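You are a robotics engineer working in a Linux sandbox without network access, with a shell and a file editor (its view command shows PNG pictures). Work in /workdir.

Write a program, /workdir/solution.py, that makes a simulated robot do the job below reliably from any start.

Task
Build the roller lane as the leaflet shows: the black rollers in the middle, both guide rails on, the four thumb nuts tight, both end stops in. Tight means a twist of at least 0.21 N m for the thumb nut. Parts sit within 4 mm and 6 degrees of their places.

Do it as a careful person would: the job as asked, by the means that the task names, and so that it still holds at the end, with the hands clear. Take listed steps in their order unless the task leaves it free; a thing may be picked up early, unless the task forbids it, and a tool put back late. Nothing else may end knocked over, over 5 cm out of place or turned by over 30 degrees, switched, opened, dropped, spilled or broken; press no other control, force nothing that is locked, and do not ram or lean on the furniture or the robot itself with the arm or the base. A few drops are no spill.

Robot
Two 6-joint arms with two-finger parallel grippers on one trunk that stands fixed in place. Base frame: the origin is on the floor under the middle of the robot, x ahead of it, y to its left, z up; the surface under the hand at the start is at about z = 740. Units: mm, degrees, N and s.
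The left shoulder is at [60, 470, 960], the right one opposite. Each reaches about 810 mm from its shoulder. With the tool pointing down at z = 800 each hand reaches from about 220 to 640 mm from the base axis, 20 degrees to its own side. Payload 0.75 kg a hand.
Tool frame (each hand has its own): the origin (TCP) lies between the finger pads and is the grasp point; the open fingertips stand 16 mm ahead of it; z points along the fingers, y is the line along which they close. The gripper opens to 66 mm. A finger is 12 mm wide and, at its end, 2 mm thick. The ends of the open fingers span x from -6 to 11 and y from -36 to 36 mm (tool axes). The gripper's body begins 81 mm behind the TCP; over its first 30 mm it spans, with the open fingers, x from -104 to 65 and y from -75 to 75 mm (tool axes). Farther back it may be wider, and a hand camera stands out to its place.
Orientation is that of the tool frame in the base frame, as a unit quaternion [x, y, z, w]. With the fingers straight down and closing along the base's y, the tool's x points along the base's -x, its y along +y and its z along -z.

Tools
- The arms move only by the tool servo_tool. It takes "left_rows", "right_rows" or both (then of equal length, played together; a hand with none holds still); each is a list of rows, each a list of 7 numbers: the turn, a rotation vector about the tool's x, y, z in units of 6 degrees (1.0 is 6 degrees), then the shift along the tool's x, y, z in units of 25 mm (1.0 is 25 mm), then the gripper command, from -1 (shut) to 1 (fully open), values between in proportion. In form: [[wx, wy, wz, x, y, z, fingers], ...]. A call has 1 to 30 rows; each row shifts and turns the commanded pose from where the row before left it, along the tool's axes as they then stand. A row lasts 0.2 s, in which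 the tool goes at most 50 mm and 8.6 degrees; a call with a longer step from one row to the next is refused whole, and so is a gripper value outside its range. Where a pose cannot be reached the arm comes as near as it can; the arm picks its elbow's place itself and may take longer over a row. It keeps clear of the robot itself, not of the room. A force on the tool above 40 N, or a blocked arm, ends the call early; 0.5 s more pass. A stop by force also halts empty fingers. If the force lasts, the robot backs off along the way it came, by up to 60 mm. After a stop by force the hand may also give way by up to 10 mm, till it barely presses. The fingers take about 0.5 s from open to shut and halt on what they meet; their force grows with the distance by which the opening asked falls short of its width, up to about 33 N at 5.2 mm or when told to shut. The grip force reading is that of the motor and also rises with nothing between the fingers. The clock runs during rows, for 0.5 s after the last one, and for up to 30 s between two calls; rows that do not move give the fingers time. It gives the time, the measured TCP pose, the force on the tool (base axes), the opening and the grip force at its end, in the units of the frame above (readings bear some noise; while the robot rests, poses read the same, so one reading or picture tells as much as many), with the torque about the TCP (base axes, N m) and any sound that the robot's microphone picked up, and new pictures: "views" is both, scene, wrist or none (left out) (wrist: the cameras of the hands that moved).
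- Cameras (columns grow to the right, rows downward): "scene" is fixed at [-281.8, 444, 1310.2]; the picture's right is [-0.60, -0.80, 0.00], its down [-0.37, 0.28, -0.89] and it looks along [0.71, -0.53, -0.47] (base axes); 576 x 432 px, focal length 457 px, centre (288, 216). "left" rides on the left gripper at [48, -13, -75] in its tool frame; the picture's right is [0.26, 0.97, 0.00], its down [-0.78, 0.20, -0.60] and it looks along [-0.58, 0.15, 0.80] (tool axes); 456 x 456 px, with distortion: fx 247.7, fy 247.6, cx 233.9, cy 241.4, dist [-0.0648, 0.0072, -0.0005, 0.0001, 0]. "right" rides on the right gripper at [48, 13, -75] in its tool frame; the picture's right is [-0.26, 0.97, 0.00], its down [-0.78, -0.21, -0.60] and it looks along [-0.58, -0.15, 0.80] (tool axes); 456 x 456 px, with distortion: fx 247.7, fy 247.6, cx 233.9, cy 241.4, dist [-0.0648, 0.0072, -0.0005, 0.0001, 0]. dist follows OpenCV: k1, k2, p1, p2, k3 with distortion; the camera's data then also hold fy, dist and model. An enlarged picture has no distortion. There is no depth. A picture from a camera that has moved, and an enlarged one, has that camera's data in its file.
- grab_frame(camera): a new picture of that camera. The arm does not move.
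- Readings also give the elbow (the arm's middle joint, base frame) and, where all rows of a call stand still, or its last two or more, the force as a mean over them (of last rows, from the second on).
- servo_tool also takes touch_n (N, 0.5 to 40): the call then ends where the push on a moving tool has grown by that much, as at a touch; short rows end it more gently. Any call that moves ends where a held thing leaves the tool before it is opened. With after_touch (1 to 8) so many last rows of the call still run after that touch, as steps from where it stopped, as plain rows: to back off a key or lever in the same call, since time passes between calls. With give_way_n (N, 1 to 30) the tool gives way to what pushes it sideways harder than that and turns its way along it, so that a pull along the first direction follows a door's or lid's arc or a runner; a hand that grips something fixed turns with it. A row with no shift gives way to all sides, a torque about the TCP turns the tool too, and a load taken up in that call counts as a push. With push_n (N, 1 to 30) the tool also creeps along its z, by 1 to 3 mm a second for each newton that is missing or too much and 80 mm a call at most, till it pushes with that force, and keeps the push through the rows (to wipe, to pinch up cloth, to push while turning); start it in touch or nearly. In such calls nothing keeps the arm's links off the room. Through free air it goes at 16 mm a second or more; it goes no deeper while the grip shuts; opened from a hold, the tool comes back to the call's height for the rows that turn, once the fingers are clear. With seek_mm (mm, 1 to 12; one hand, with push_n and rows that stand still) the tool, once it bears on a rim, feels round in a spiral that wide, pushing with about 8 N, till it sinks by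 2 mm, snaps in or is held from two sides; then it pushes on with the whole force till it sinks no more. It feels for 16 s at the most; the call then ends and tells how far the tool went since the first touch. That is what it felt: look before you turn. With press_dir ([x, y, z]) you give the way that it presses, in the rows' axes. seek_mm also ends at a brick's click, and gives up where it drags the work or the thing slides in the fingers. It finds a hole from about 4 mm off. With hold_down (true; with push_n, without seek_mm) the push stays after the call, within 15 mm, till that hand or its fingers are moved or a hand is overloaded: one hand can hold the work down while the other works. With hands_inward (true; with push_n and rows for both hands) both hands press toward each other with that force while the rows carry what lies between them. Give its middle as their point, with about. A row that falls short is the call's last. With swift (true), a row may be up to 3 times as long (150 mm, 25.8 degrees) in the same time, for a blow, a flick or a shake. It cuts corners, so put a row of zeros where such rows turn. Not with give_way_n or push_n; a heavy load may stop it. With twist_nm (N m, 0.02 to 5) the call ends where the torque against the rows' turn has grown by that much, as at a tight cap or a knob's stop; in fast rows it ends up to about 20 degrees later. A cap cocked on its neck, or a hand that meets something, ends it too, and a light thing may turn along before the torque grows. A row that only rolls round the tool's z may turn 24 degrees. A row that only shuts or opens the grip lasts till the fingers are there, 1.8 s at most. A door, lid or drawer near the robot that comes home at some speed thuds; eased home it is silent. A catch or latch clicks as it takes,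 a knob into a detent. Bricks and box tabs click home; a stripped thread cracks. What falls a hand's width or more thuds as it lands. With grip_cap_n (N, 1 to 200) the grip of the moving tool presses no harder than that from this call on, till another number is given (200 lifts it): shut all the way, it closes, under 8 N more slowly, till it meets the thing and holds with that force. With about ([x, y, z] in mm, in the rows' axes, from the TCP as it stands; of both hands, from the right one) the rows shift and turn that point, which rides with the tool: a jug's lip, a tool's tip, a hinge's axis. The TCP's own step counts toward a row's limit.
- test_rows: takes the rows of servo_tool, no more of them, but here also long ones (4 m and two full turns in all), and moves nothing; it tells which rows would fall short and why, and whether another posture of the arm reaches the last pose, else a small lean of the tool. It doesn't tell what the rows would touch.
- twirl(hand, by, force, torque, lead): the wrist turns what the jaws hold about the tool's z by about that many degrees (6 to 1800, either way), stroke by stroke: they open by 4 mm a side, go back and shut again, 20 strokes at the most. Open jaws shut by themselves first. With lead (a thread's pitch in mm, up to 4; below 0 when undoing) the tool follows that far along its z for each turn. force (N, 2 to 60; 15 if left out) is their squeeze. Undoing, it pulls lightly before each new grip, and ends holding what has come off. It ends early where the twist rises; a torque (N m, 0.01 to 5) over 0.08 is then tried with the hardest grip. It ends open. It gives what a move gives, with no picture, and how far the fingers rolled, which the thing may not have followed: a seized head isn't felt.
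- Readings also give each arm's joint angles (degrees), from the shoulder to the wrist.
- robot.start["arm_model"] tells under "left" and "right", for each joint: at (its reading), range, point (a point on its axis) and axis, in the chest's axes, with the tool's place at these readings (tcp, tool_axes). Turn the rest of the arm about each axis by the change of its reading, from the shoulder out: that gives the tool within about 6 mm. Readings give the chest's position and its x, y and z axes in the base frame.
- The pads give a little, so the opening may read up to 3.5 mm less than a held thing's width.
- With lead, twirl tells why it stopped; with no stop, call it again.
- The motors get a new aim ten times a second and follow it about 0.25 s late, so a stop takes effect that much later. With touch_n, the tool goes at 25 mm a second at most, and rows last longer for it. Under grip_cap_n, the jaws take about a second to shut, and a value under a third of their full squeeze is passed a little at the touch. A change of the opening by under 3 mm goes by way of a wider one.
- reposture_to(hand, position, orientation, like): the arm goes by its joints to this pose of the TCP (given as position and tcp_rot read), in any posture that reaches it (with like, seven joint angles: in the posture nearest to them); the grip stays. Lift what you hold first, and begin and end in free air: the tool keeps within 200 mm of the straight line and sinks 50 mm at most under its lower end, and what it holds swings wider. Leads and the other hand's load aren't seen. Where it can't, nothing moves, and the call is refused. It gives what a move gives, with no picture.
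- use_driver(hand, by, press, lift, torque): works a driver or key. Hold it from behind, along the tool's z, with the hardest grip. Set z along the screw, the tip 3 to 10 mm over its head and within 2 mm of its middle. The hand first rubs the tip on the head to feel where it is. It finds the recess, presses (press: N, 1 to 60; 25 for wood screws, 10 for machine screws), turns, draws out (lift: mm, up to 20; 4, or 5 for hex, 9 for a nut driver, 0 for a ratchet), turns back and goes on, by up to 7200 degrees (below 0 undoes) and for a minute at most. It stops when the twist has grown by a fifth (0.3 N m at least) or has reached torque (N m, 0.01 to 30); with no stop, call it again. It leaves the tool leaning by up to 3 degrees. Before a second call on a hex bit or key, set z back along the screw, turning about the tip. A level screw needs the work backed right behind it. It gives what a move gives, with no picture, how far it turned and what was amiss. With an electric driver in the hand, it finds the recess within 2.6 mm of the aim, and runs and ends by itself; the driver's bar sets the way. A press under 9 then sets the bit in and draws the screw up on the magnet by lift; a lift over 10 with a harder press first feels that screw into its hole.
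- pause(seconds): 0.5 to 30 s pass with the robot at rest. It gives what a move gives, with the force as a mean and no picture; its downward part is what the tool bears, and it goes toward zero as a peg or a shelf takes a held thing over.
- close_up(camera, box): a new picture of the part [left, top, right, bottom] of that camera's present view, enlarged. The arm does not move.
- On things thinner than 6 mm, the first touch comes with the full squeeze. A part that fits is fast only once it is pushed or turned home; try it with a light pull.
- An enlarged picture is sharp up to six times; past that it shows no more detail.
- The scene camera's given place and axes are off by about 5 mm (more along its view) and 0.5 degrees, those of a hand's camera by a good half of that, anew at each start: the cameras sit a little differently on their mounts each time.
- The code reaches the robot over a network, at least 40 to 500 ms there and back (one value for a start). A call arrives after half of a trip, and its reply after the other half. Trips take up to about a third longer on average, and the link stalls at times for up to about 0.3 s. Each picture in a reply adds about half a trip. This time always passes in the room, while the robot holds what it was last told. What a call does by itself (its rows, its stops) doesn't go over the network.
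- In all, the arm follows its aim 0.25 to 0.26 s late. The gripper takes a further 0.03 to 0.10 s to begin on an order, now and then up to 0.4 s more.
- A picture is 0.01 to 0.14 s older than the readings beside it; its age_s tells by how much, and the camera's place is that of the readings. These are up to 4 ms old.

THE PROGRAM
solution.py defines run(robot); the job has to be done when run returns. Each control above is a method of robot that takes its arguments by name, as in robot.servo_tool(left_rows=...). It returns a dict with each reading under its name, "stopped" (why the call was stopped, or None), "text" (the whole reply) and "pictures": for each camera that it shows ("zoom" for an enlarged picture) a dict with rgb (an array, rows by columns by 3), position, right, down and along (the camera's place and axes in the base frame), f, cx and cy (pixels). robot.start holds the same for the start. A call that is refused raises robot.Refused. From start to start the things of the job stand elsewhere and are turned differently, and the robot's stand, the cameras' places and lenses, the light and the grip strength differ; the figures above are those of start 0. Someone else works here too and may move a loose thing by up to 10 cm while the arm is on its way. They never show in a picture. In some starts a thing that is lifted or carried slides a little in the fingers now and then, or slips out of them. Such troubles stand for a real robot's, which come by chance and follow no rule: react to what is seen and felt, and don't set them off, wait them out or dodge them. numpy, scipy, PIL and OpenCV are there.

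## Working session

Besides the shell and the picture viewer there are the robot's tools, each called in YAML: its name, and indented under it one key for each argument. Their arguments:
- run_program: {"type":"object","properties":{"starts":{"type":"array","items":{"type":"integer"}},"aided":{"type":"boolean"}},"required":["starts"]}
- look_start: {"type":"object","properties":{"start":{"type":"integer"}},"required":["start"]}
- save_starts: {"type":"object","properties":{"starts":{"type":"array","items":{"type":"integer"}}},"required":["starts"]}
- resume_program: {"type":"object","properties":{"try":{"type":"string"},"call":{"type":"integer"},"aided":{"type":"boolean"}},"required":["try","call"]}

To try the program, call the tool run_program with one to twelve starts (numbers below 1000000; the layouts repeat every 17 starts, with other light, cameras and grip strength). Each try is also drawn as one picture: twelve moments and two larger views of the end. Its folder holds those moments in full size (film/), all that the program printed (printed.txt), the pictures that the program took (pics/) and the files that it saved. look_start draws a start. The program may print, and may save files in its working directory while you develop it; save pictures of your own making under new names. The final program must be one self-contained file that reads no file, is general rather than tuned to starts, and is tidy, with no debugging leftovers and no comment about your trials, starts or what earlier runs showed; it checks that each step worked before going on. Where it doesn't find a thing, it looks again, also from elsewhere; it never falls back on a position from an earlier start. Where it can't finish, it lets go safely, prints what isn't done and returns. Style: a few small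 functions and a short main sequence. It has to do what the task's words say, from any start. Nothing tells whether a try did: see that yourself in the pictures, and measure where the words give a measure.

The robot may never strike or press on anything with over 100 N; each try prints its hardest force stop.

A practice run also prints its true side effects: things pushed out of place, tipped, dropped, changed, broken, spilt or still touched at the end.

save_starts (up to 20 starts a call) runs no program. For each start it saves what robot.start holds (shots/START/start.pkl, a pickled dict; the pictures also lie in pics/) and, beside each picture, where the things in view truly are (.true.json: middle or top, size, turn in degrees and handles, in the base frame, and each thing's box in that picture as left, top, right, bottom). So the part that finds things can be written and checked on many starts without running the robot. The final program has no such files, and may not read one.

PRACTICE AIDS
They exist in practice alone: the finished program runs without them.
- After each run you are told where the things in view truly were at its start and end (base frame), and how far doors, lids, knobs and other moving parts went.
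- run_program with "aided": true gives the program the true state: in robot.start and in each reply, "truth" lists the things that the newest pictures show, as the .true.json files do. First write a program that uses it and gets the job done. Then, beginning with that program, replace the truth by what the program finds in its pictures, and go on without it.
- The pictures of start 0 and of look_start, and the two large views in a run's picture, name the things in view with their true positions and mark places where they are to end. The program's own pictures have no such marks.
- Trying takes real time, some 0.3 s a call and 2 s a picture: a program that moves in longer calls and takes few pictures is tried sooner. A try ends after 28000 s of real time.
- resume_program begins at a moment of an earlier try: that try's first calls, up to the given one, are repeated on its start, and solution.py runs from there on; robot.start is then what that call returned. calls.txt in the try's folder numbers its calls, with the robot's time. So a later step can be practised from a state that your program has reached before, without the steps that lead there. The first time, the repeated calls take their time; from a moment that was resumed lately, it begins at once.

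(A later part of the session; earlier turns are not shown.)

View /workdir/runs/015_start8/sheet0.png

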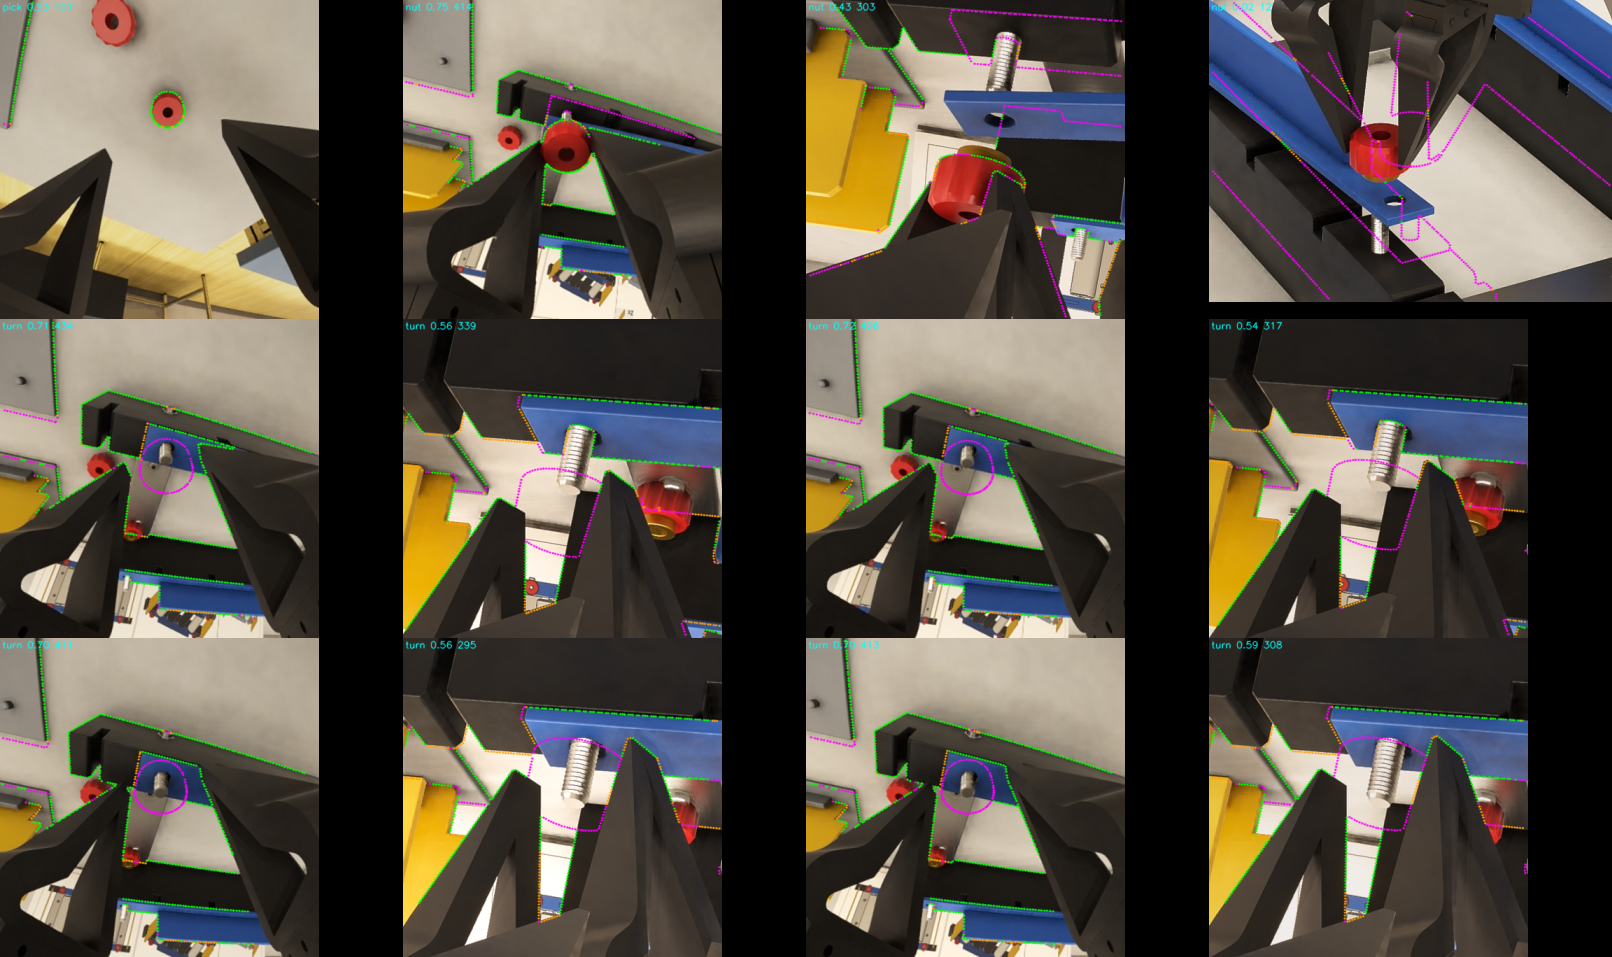

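```bash
cd /workdir && ls -la . src dev && wc -l src/*.py dev/*.py && cat build.sh && cat src/a_geom.py src/b_kin.py src/b_model.py
```

```text
.:
total 152
drwxr-xr-x  9 agent agent  4096 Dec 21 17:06 .
drwxr-xr-x 22 root  root   4096 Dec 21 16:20 ..
drwxr-xr-x  2 agent agent  4096 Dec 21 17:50 __pycache__
-rwxr-xr-x  1 agent agent   140 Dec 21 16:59 build.sh
drwxr-xr-x  2 agent agent  4096 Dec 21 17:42 dev
-rw-r--r--  1 agent agent 43425 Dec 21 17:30 lib.py
-rw-r--r--  1 agent agent   668 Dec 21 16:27 mont.py
drwxr-xr-x  2 agent agent  4096 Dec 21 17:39 pics
drwxr-xr-x 27 agent agent  4096 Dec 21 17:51 runs
drwxr-xr-x 19 agent agent  4096 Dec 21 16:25 shots
-rw-r--r--  1 agent agent 60841 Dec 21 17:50 solution.py
drwxr-xr-x  2 agent agent  4096 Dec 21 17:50 src
drwxr-xr-x  3 agent agent  4096 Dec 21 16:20 start0
-rw-r--r--  1 agent agent   692 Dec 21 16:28 tri.py

dev:
total 268
drwxr-xr-x 2 agent agent   4096 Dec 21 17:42 .
drwxr-xr-x 9 agent agent   4096 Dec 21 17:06 ..
-rw-r--r-- 1 agent agent   1528 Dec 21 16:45 D.json
-rw-r--r-- 1 agent agent   1075 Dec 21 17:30 an12.py
-rw-r--r-- 1 agent agent   1541 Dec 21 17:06 an9.py
-rw-r--r-- 1 agent agent   1157 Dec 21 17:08 an9b.py
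-rw-r--r-- 1 agent agent   2447 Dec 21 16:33 base0.py
-rw-r--r-- 1 agent agent   3040 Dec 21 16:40 cal1.py
-rw-r--r-- 1 agent agent   4106 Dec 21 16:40 cal2.py
-rw-r--r-- 1 agent agent    954 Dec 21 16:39 draw.py
-rw-r--r-- 1 agent agent   2136 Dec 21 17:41 fake.py
-rw-r--r-- 1 agent agent   9314 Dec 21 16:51 head0.py
-rw-r--r-- 1 agent agent   1096 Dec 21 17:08 lay.py
-rw-r--r-- 1 agent agent    774 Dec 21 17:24 plot.py
-rw-r--r-- 1 agent agent   3091 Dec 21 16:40 pmodel.py
-rw-r--r-- 1 agent agent 174468 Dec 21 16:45 poses.pkl
-rw-r--r-- 1 agent agent   3543 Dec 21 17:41 tools.py
-rw-r--r-- 1 agent agent   2131 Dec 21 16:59 x_err.py
-rw-r--r-- 1 agent agent   3256 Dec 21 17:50 x_nut.py
-rw-r--r-- 1 agent agent   1665 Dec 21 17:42 x_rail.py
-rw-r--r-- 1 agent agent    822 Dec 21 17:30 x_ramp.py
-rw-r--r-- 1 agent agent   1472 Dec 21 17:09 x_servo.py

src:
total 80
drwxr-xr-x 2 agent agent  4096 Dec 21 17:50 .
drwxr-xr-x 9 agent agent  4096 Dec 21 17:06 ..
-rw-r--r-- 1 agent agent  6479 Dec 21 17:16 a_geom.py
-rw-r--r-- 1 agent agent  2393 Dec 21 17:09 b_kin.py
-rw-r--r-- 1 agent agent  5186 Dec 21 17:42 b_model.py
-rw-r--r-- 1 agent agent 13264 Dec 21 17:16 c_vision.py
-rw-r--r-- 1 agent agent  9615 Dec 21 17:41 d_arm.py
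-rw-r--r-- 1 agent agent  3524 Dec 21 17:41 e_cell.py
-rw-r--r-- 1 agent agent  4562 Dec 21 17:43 f_move.py
-rw-r--r-- 1 agent agent  7208 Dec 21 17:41 g_hand.py
-rw-r--r-- 1 agent agent  1811 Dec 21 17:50 h_nut.py
  179 src/a_geom.py
   49 src/b_kin.py
  104 src/b_model.py
  249 src/c_vision.py
  186 src/d_arm.py
   66 src/e_cell.py
   97 src/f_move.py
  150 src/g_hand.py
   35 src/h_nut.py
   17 dev/an12.py
   24 dev/an9.py
   21 dev/an9b.py
   45 dev/base0.py
   47 dev/cal1.py
   68 dev/cal2.py
   15 dev/draw.py
   34 dev/fake.py
  231 dev/head0.py
   20 dev/lay.py
   12 dev/plot.py
   49 dev/pmodel.py
   67 dev/tools.py
   32 dev/x_err.py
   44 dev/x_nut.py
   21 dev/x_rail.py
   14 dev/x_ramp.py
   24 dev/x_servo.py
 1900 total
#!/bin/bash
# usage: build.sh [extra files]  -> solution.py
cd /workdir; cat src/*.py "$@" > solution.py; python3 -m py_compile solution.py
import cv2
import numpy as np
from scipy.spatial.transform import Rotation

X, Y, Z = np.eye(3)


# ---------------------------------------------------------------- poses

def unit(v):
    v = np.asarray(v, float)
    return v / np.maximum(np.linalg.norm(v, axis=-1, keepdims=True), 1e-12)


def turn(axis, degrees):
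    return cv2.Rodrigues(unit(axis) * np.radians(degrees))[0]


def pose(position=(0, 0, 0), rotation=None):
    t = np.eye(4)
    t[:3, 3] = position
    if rotation is not None:
        t[:3, :3] = rotation
    return t


def inv(t):
    return pose(-t[:3, :3].T @ t[:3, 3], t[:3, :3].T)


def apply(t, points):
    return np.asarray(points, float) @ t[:3, :3].T + t[:3, 3]


def from_twist(v):
    """Pose from three shifts (mm) and a rotation vector (degrees)."""
    return pose(v[:3], cv2.Rodrigues(np.radians(np.asarray(v[3:], float)))[0])


def to_twist(t):
    return np.r_[t[:3, 3], np.degrees(Rotation.from_matrix(t[:3, :3]).as_rotvec())]


def shifted(t, by):
    return pose(t[:3, 3] + by, t[:3, :3])


def gap(a, b):
    """Distance (mm) and angle (degrees) between two poses."""
    v = to_twist(inv(a) @ b)
    return np.linalg.norm(v[:3]), np.linalg.norm(v[3:])


def blend(a, b, share):
    return a @ from_twist(to_twist(inv(a) @ b) * share)


def spread(*sigmas):
    """Covariance from two (mm, degrees) or six standard deviations."""
    return np.diag(np.repeat(np.array(sigmas, float), 6 // len(sigmas)) ** 2)


# ---------------------------------------------------------------- shapes

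class Solid:
    """A convex solid between two polygons, with optional holes through it."""

    def __init__(self, lower, upper, paint, holes=(), sharp=True):
        n = len(lower)
        self.corners = v = np.vstack([lower, upper]).astype(float)
        self.paint, self.holes, self.sharp = paint, holes, sharp
        i = np.arange(n)
        j = (i + 1) % n
        caps = [np.cross(v[k + i], v[k + j]).sum(0) for k in (0, n)]
        normals = unit(np.vstack([caps, np.cross(v[n + j] - v[i], v[n + i] - v[j])]))
        on_face = v[np.r_[0, n, i]]
        self.normals = normals * np.sign(((on_face - v.mean(0)) * normals).sum(1))[:, None]
        self.offsets = (self.normals * on_face).sum(1)
        self.edges = np.c_[np.r_[i, n + i, j], np.r_[j, n + j, n + j]]
        self.faces = np.c_[np.r_[0 * i, 0 * i + 1, 2 + i], np.r_[2 + i, 2 + i, 2 + j]]
        self.middle = v.mean(0)
        self.radius = np.linalg.norm(v - self.middle, axis=1).max()

    def span(self, eye, rays):
        rate = rays @ self.normals.T
        t = (self.offsets - self.normals @ eye) / np.where(rate == 0, 1e-12, rate)
        return np.where(rate < 0, t, -np.inf).max(1), np.where(rate >= 0, t, np.inf).min(1)

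    def hit(self, eye, rays):
        """Distance along each ray to the solid, infinite for a miss."""
        enter, leave = self.span(eye, rays)
        for hole in self.holes:
            start, end = hole.span(eye, rays)
            enter = np.where((start <= enter + 1e-6) & (enter <= end), end + 1e-6, enter)
        return np.where((enter < leave) & (enter > 0), enter, np.inf)

    def outline(self, eye):
        """End points of the edges that can bound the solid as seen from the eye."""
        front = self.normals @ eye > self.offsets
        edges = [self.corners[self.edges[front[self.faces[:, 0]] != front[self.faces[:, 1]]]]]
        edges += [h.corners[h.edges[h.faces[:, 0] < 2]] for h in self.holes]
        return np.concatenate(edges)


def prism(profile, axis, low, high, paint, **more):
    ends = [np.insert(np.array(profile, float), axis, at, axis=1) for at in (low, high)]
    return Solid(*ends, paint, **more)


def rectangle(a, b):
    return [(a[0], b[0]), (a[1], b[0]), (a[1], b[1]), (a[0], b[1])]


def box(x, y, z, paint, **more):
    return prism(rectangle(x, y), 2, *z, paint, **more)


def circle(middle, radius, n):
    a = np.arange(n) * 2 * np.pi / n
    return np.add(middle, radius * (1 + (np.pi / n) ** 2 / 3) * np.c_[np.cos(a), np.sin(a)])


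def cylinder(middle, radius, axis, low, high, paint, n=24, **more):
    return prism(circle(middle, radius, n), axis, low, high, paint, **more)


def taper(a, b, axis, paint, **more):
    """A solid between two cross sections, each given as (profile, place on the axis)."""
    return Solid(*[np.insert(np.array(p, float), axis, at, axis=1) for p, at in (a, b)], paint, **more)


class Body:
    """Something rigid: its solids, its pose on its parent and how well that is known."""

    def __init__(self, solids=(), local=None, parent=None, cov=None, kind=None):
        self.solids, self.parent, self.kind = list(solids), parent, kind
        self.local = np.eye(4) if local is None else local
        self.cov = cov

    @property
    def pose(self):
        return self.local if self.parent is None else self.parent.pose @ self.local

    @property
    def position(self):
        return self.pose[:3, 3]

    def rides_on(self, other):
        return self is other or (self.parent is not None and self.parent.rides_on(other))

    def put(self, where, parent, cov):
        self.local = where if parent is None else inv(parent.pose) @ where
        self.parent, self.cov = parent, cov


def lattice(most):
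    v = np.mgrid[-most:most + 1, -most:most + 1, -most:most + 1].reshape(3, -1).T
    return unit(v[(np.gcd.reduce(v, axis=1) == 1) & (v @ [100, 10, 1] > 0)])


class Hull:
    """The corners of many convex solids, to tell how far they are from others at the least."""

    FINE, COARSE = lattice(2), lattice(1)

    def __init__(self, placed):
        corners = [apply(t, s.corners) for solids, t in placed for s in solids]
        self.corners, self.starts = np.vstack(corners), np.cumsum([0] + [len(c) for c in corners[:-1]])

    def extent(self, directions):
        along = self.corners @ directions.T
        return np.minimum.reduceat(along, self.starts), np.maximum.reduceat(along, self.starts)

    def distances(self, other, rotation):
        """For each of its solids, which are turned by about this rotation, the distance to the other hull."""
        across = np.cross((self.COARSE @ rotation.T)[:, None], np.eye(3)).reshape(-1, 3)
        directions = np.vstack([self.FINE, self.FINE @ rotation.T, unit(across[np.abs(across).max(1) > .1])])
        (low, high), (their_low, their_high) = self.extent(directions), other.extent(directions)
        return np.maximum(low[:, None] - their_high, their_low - high[:, None]).max(2).min(1)


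# ---------------------------------------------------------------- arm geometry

UPPER_ARM, FOREARM, HAND = np.array([60.0, 0, 300.0]), 300.0, 199.8
JOINT_LOW = np.array([-175.0, -104, 2, -175, -105, -175])
JOINT_HIGH = np.array([175.0, 70, 178, 175, 126, 175])


def links(shoulder, q):
    """Tool pose, joint axes and points on them, for six joint angles."""
    base = turn(Z, q[0])
    elbow = shoulder + base @ turn(Y, q[1]) @ UPPER_ARM
    fore = base @ turn(Y, q[1] + q[2])
    wrist = elbow + FOREARM * fore[:, 2]
    rolled = fore @ turn(Z, q[3])
    tool = rolled @ turn(Y, q[4]) @ turn(Z, q[5])
    axes = np.array([Z, base[:, 1], base[:, 1], fore[:, 2], rolled[:, 1], tool[:, 2]])
    return pose(wrist + HAND * tool[:, 2], tool), axes, np.array([shoulder, shoulder, elbow, wrist, wrist, wrist])


def joints(shoulder, tool):
    """Joint angles for a tool pose; a wrist out of reach gives a shoulder angle over its limit."""
    w = tool[:3, 3] - HAND * tool[:3, 2] - shoulder
    upper, far = np.linalg.norm(UPPER_ARM), np.linalg.norm(w)
    bent = np.arctan2(UPPER_ARM[0], UPPER_ARM[2])
    elbow = np.arccos(np.clip((far ** 2 - upper ** 2 - FOREARM ** 2) / (2 * upper * FOREARM), -1, 1))
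    lift = np.arctan2(np.hypot(w[0], w[1]), w[2]) - np.arctan2(FOREARM * np.sin(elbow), upper + FOREARM * np.cos(elbow))
    q = np.degrees([np.arctan2(w[1], w[0]), lift - bent, elbow + bent])
    r = (turn(Z, q[0]) @ turn(Y, q[1] + q[2])).T @ tool[:3, :3]
    wrist = np.degrees([np.arctan2(r[1, 2], r[0, 2]), np.arccos(np.clip(r[2, 2], -1, 1)), np.arctan2(r[2, 1], -r[2, 0])])
    q[1] += 90 * (far > upper + FOREARM)
    return np.r_[q, wrist]


def jacobian(shoulder, q):
    """Twist of the tool, in its own axes, for one degree of each joint."""
    tool, axes, points = links(shoulder, q)
    back = tool[:3, :3].T
    return np.vstack([back @ np.radians(np.cross(axes, tool[:3, 3] - points)).T, back @ axes.T])


def sweep(shoulder, a, b):
    """Joint angles along a straight line in the joints, with a soft start and end."""
    probe = [links(shoulder, a + (b - a) * s)[0] for s in np.linspace(0, 1, 9)]
    far, turned = np.max([gap(p, q) for p, q in zip(probe, probe[1:])], axis=0) * 8
    n = int(max(far / 28, turned / 6)) + 3
    shares = np.cumsum(np.minimum(np.minimum(np.arange(n) + 1, n - np.arange(n)), 3))
    return [a + (b - a) * s for s in shares / shares[-1]]


# ---------------------------------------------------------------- the parts (mm)
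# Lane axes: origin on the table under the middle of the frame, x across the lane, y along it.

TABLE_Z = 740.0
BAR_X, BAR_TOP, STUD_Y, STUD_TOP = 90.0, 60.0, 150.0, 80.0
NOTCHES, AXLE_Z = (-112.5, -37.5, 37.5, 112.5), 54.5
SLOT_Y, STOP_Z = 190.0, 12.5
RACK_X, RACK_Y, RACK_Z = (-167.0, -89.0, -11.0, 67.0), 335.0, 31.0
HOLDER_X, HOLDER_Y, HOLDER_Z = (7.0, 63.0), -340.0, 5.0
TRAY, TRAY_HALF, TRAY_Z = (-125.0, -310.0), 60.0, 5.0
ROLLER_RADIUS, RAIL_FOOT, FIN_TOP, FIN_END, STOP_TOP = 24.9, 3.2, 35.0, 107.2, 80.0
NUT_RADIUS, NUT_TOP, PITCH = 13.5, 18.8, 1.25
FINGERTIP = 16.5


def frame_solids():
    cuts = [(-SLOT_Y, 2.9)] + [(y, 4.8) for y in NOTCHES] + [(SLOT_Y, 2.9)]
    teeth = np.reshape([-204.8] + [y + s * half for y, half in cuts for s in (-1, 1)] + [204.8], (-1, 2))
    solids = []
    for side in (-1, 1):
        x, top = (side * BAR_X - 12.85, side * BAR_X + 12.85), BAR_TOP - .1
        solids += [box(x, (-204.8, 204.8), (.4, 38), "black"), box(x, (-187.1, 187.1), (38, 50.5), "black"),
                   box((-77, 77), (side * 149.5 - 19.5, side * 149.5 + 19.5), (0, 6), "steel")]
        for k, (a, b) in enumerate(teeth):
            foot, ca, cb = 38 if k in (0, 6) else 50.5, .3 if k == 0 else 2, .3 if k == 6 else 2
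            profile = [(a, foot), (b, foot), (b, top - cb), (b - cb, top), (a + ca, top), (a, top - ca)]
            solids.append(prism(profile, 0, *x, "black"))
        solids += [cylinder((side * BAR_X, y), 3.7, 2, top, STUD_TOP, "steel", 12) for y in (-STUD_Y, STUD_Y)]
    return solids


def stand_solids():
    """The nut tray, the holder of the end stops and the roller rack."""
    both = np.array([-1, 1])
    solids = [box(TRAY[0] + TRAY_HALF * both, TRAY[1] + TRAY_HALF * both, (.3, TRAY_Z), "grey"),
              box(np.mean(HOLDER_X) + 44.7 * both, HOLDER_Y + 84.8 * both, (.3, 4.4), "grey")]
    solids += [box(x + s * 5.5 + 2.5 * both, HOLDER_Y + 60 * both, (4, 20), "cap", sharp=False)
               for x in HOLDER_X for s in both]
    return solids + [box((RACK_X[0] - 32, RACK_X[-1] + 32), RACK_Y + s * 50 + 8 * both, (0, 10), "cap", sharp=False)
                     for s in both]


def bound_solids():
    """The table, and the room behind the frame where the leaflet stands."""
    return [box((-600, 600), (-900, 900), (-50, 0), "table"),
            prism([(125, 0), (500, 0), (500, 270), (255, 270)], 1, -330, 330, "table")]


def roller_solids(paint):
    solids = [cylinder((0, 0), ROLLER_RADIUS, 0, -70.2, 70.2, paint, 32), cylinder((0, 0), 4, 0, -91, 91, "steel", 12)]
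    for s in (-1, 1):
        solids += [taper((circle((0, 0), ROLLER_RADIUS, 32), s * 70.2), (circle((0, 0), 24, 32), s * 73), 0, "cap"),
                   cylinder((0, 0), 9, 0, s * 73, s * 74, "steel", 12, sharp=False)]
    return solids


def rail_solids():
    holes = [cylinder((y, 0), 4.7, 2, 0, RAIL_FOOT, "blue", 16) for y in (-STUD_Y, STUD_Y)]
    return [box((-165, 165), (-12, 12), (0, RAIL_FOOT), "blue", holes=holes),
            box((-FIN_END, FIN_END), (-2.5, 2.5), (RAIL_FOOT, FIN_TOP), "blue")]


def stop_solids():
    plate = [(-88.5, 25.5), (88.5, 25.5), (88.5, STOP_TOP - 4), (84.5, STOP_TOP), (-84.5, STOP_TOP), (-88.5, STOP_TOP - 4)]
    return [prism(plate, 1, -2, 2, "yellow"), box((-75, 75), (-2, 2), (0, 25.5), "yellow")]


def nut_solids():
    rim, top = (circle((0, 0), NUT_RADIUS, 24), NUT_TOP - 2), (circle((0, 0), NUT_RADIUS - 2, 24), NUT_TOP)
    return [cylinder((0, 0), NUT_RADIUS, 2, 5.3, rim[1], "red"), taper(rim, top, 2, "red"),
            cylinder((0, 0), 9.3, 2, 0, 5.3, "brass", 12, sharp=False)]


def finger_solids(side):
    section = lambda x, y, z: (rectangle(x, side * np.array(y)), z)
    tip, middle = section((-1.95, 8.15), (0, 1.6), FINGERTIP), section((-16.15, 16.85), (3.8, 19.4), -25.6)
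    return [taper(tip, middle, 2, "hand"), taper(middle, section((-30, 23), (4.5, 26), -46), 2, "hand", sharp=False),
            box((-35, 29), (side * 4, side * 27), (-62, -44), "hand", sharp=False),
            box((-28, 21), (side * 4, side * 27), (-81, -62), "hand", sharp=False)]


def palm_solids():
    """The slide, the motor and the two camera mounts of a gripper."""
    return [box((-37, 26), (-75, 75), (-104, -81), "hand", sharp=False),
            box((-45, 26), (-30, 30), (-215, -104), "hand", sharp=False),
            prism([(-45, -135), (-82, -140), (-118, -120), (-110, -95), (-45, -115)], 1, -28, 28, "hand", sharp=False),
            box((26, 66), (-24, 24), (-100, -77), "hand", sharp=False)]


def limb_solids(shoulder, q):
    """The upper arm and the forearm."""
    _, axes, points = links(shoulder, q)
    solids = []
    for a, b in (points[1:3], points[2:4]):
        section = np.array(rectangle((-28, 28), (-33, 33))) @ [unit(np.cross(b - a, axes[1])), axes[1]]
        solids.append(Solid(a + section, b + section, "hand", sharp=False))
    return solids


FINGERS, PALM = [finger_solids(s) for s in (-1, 1)], palm_solids()
SHAPES = {"steel": roller_solids("steel"), "black": roller_solids("black"), "rail": rail_solids(),
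          "stop": stop_solids(), "nut": nut_solids()}
```

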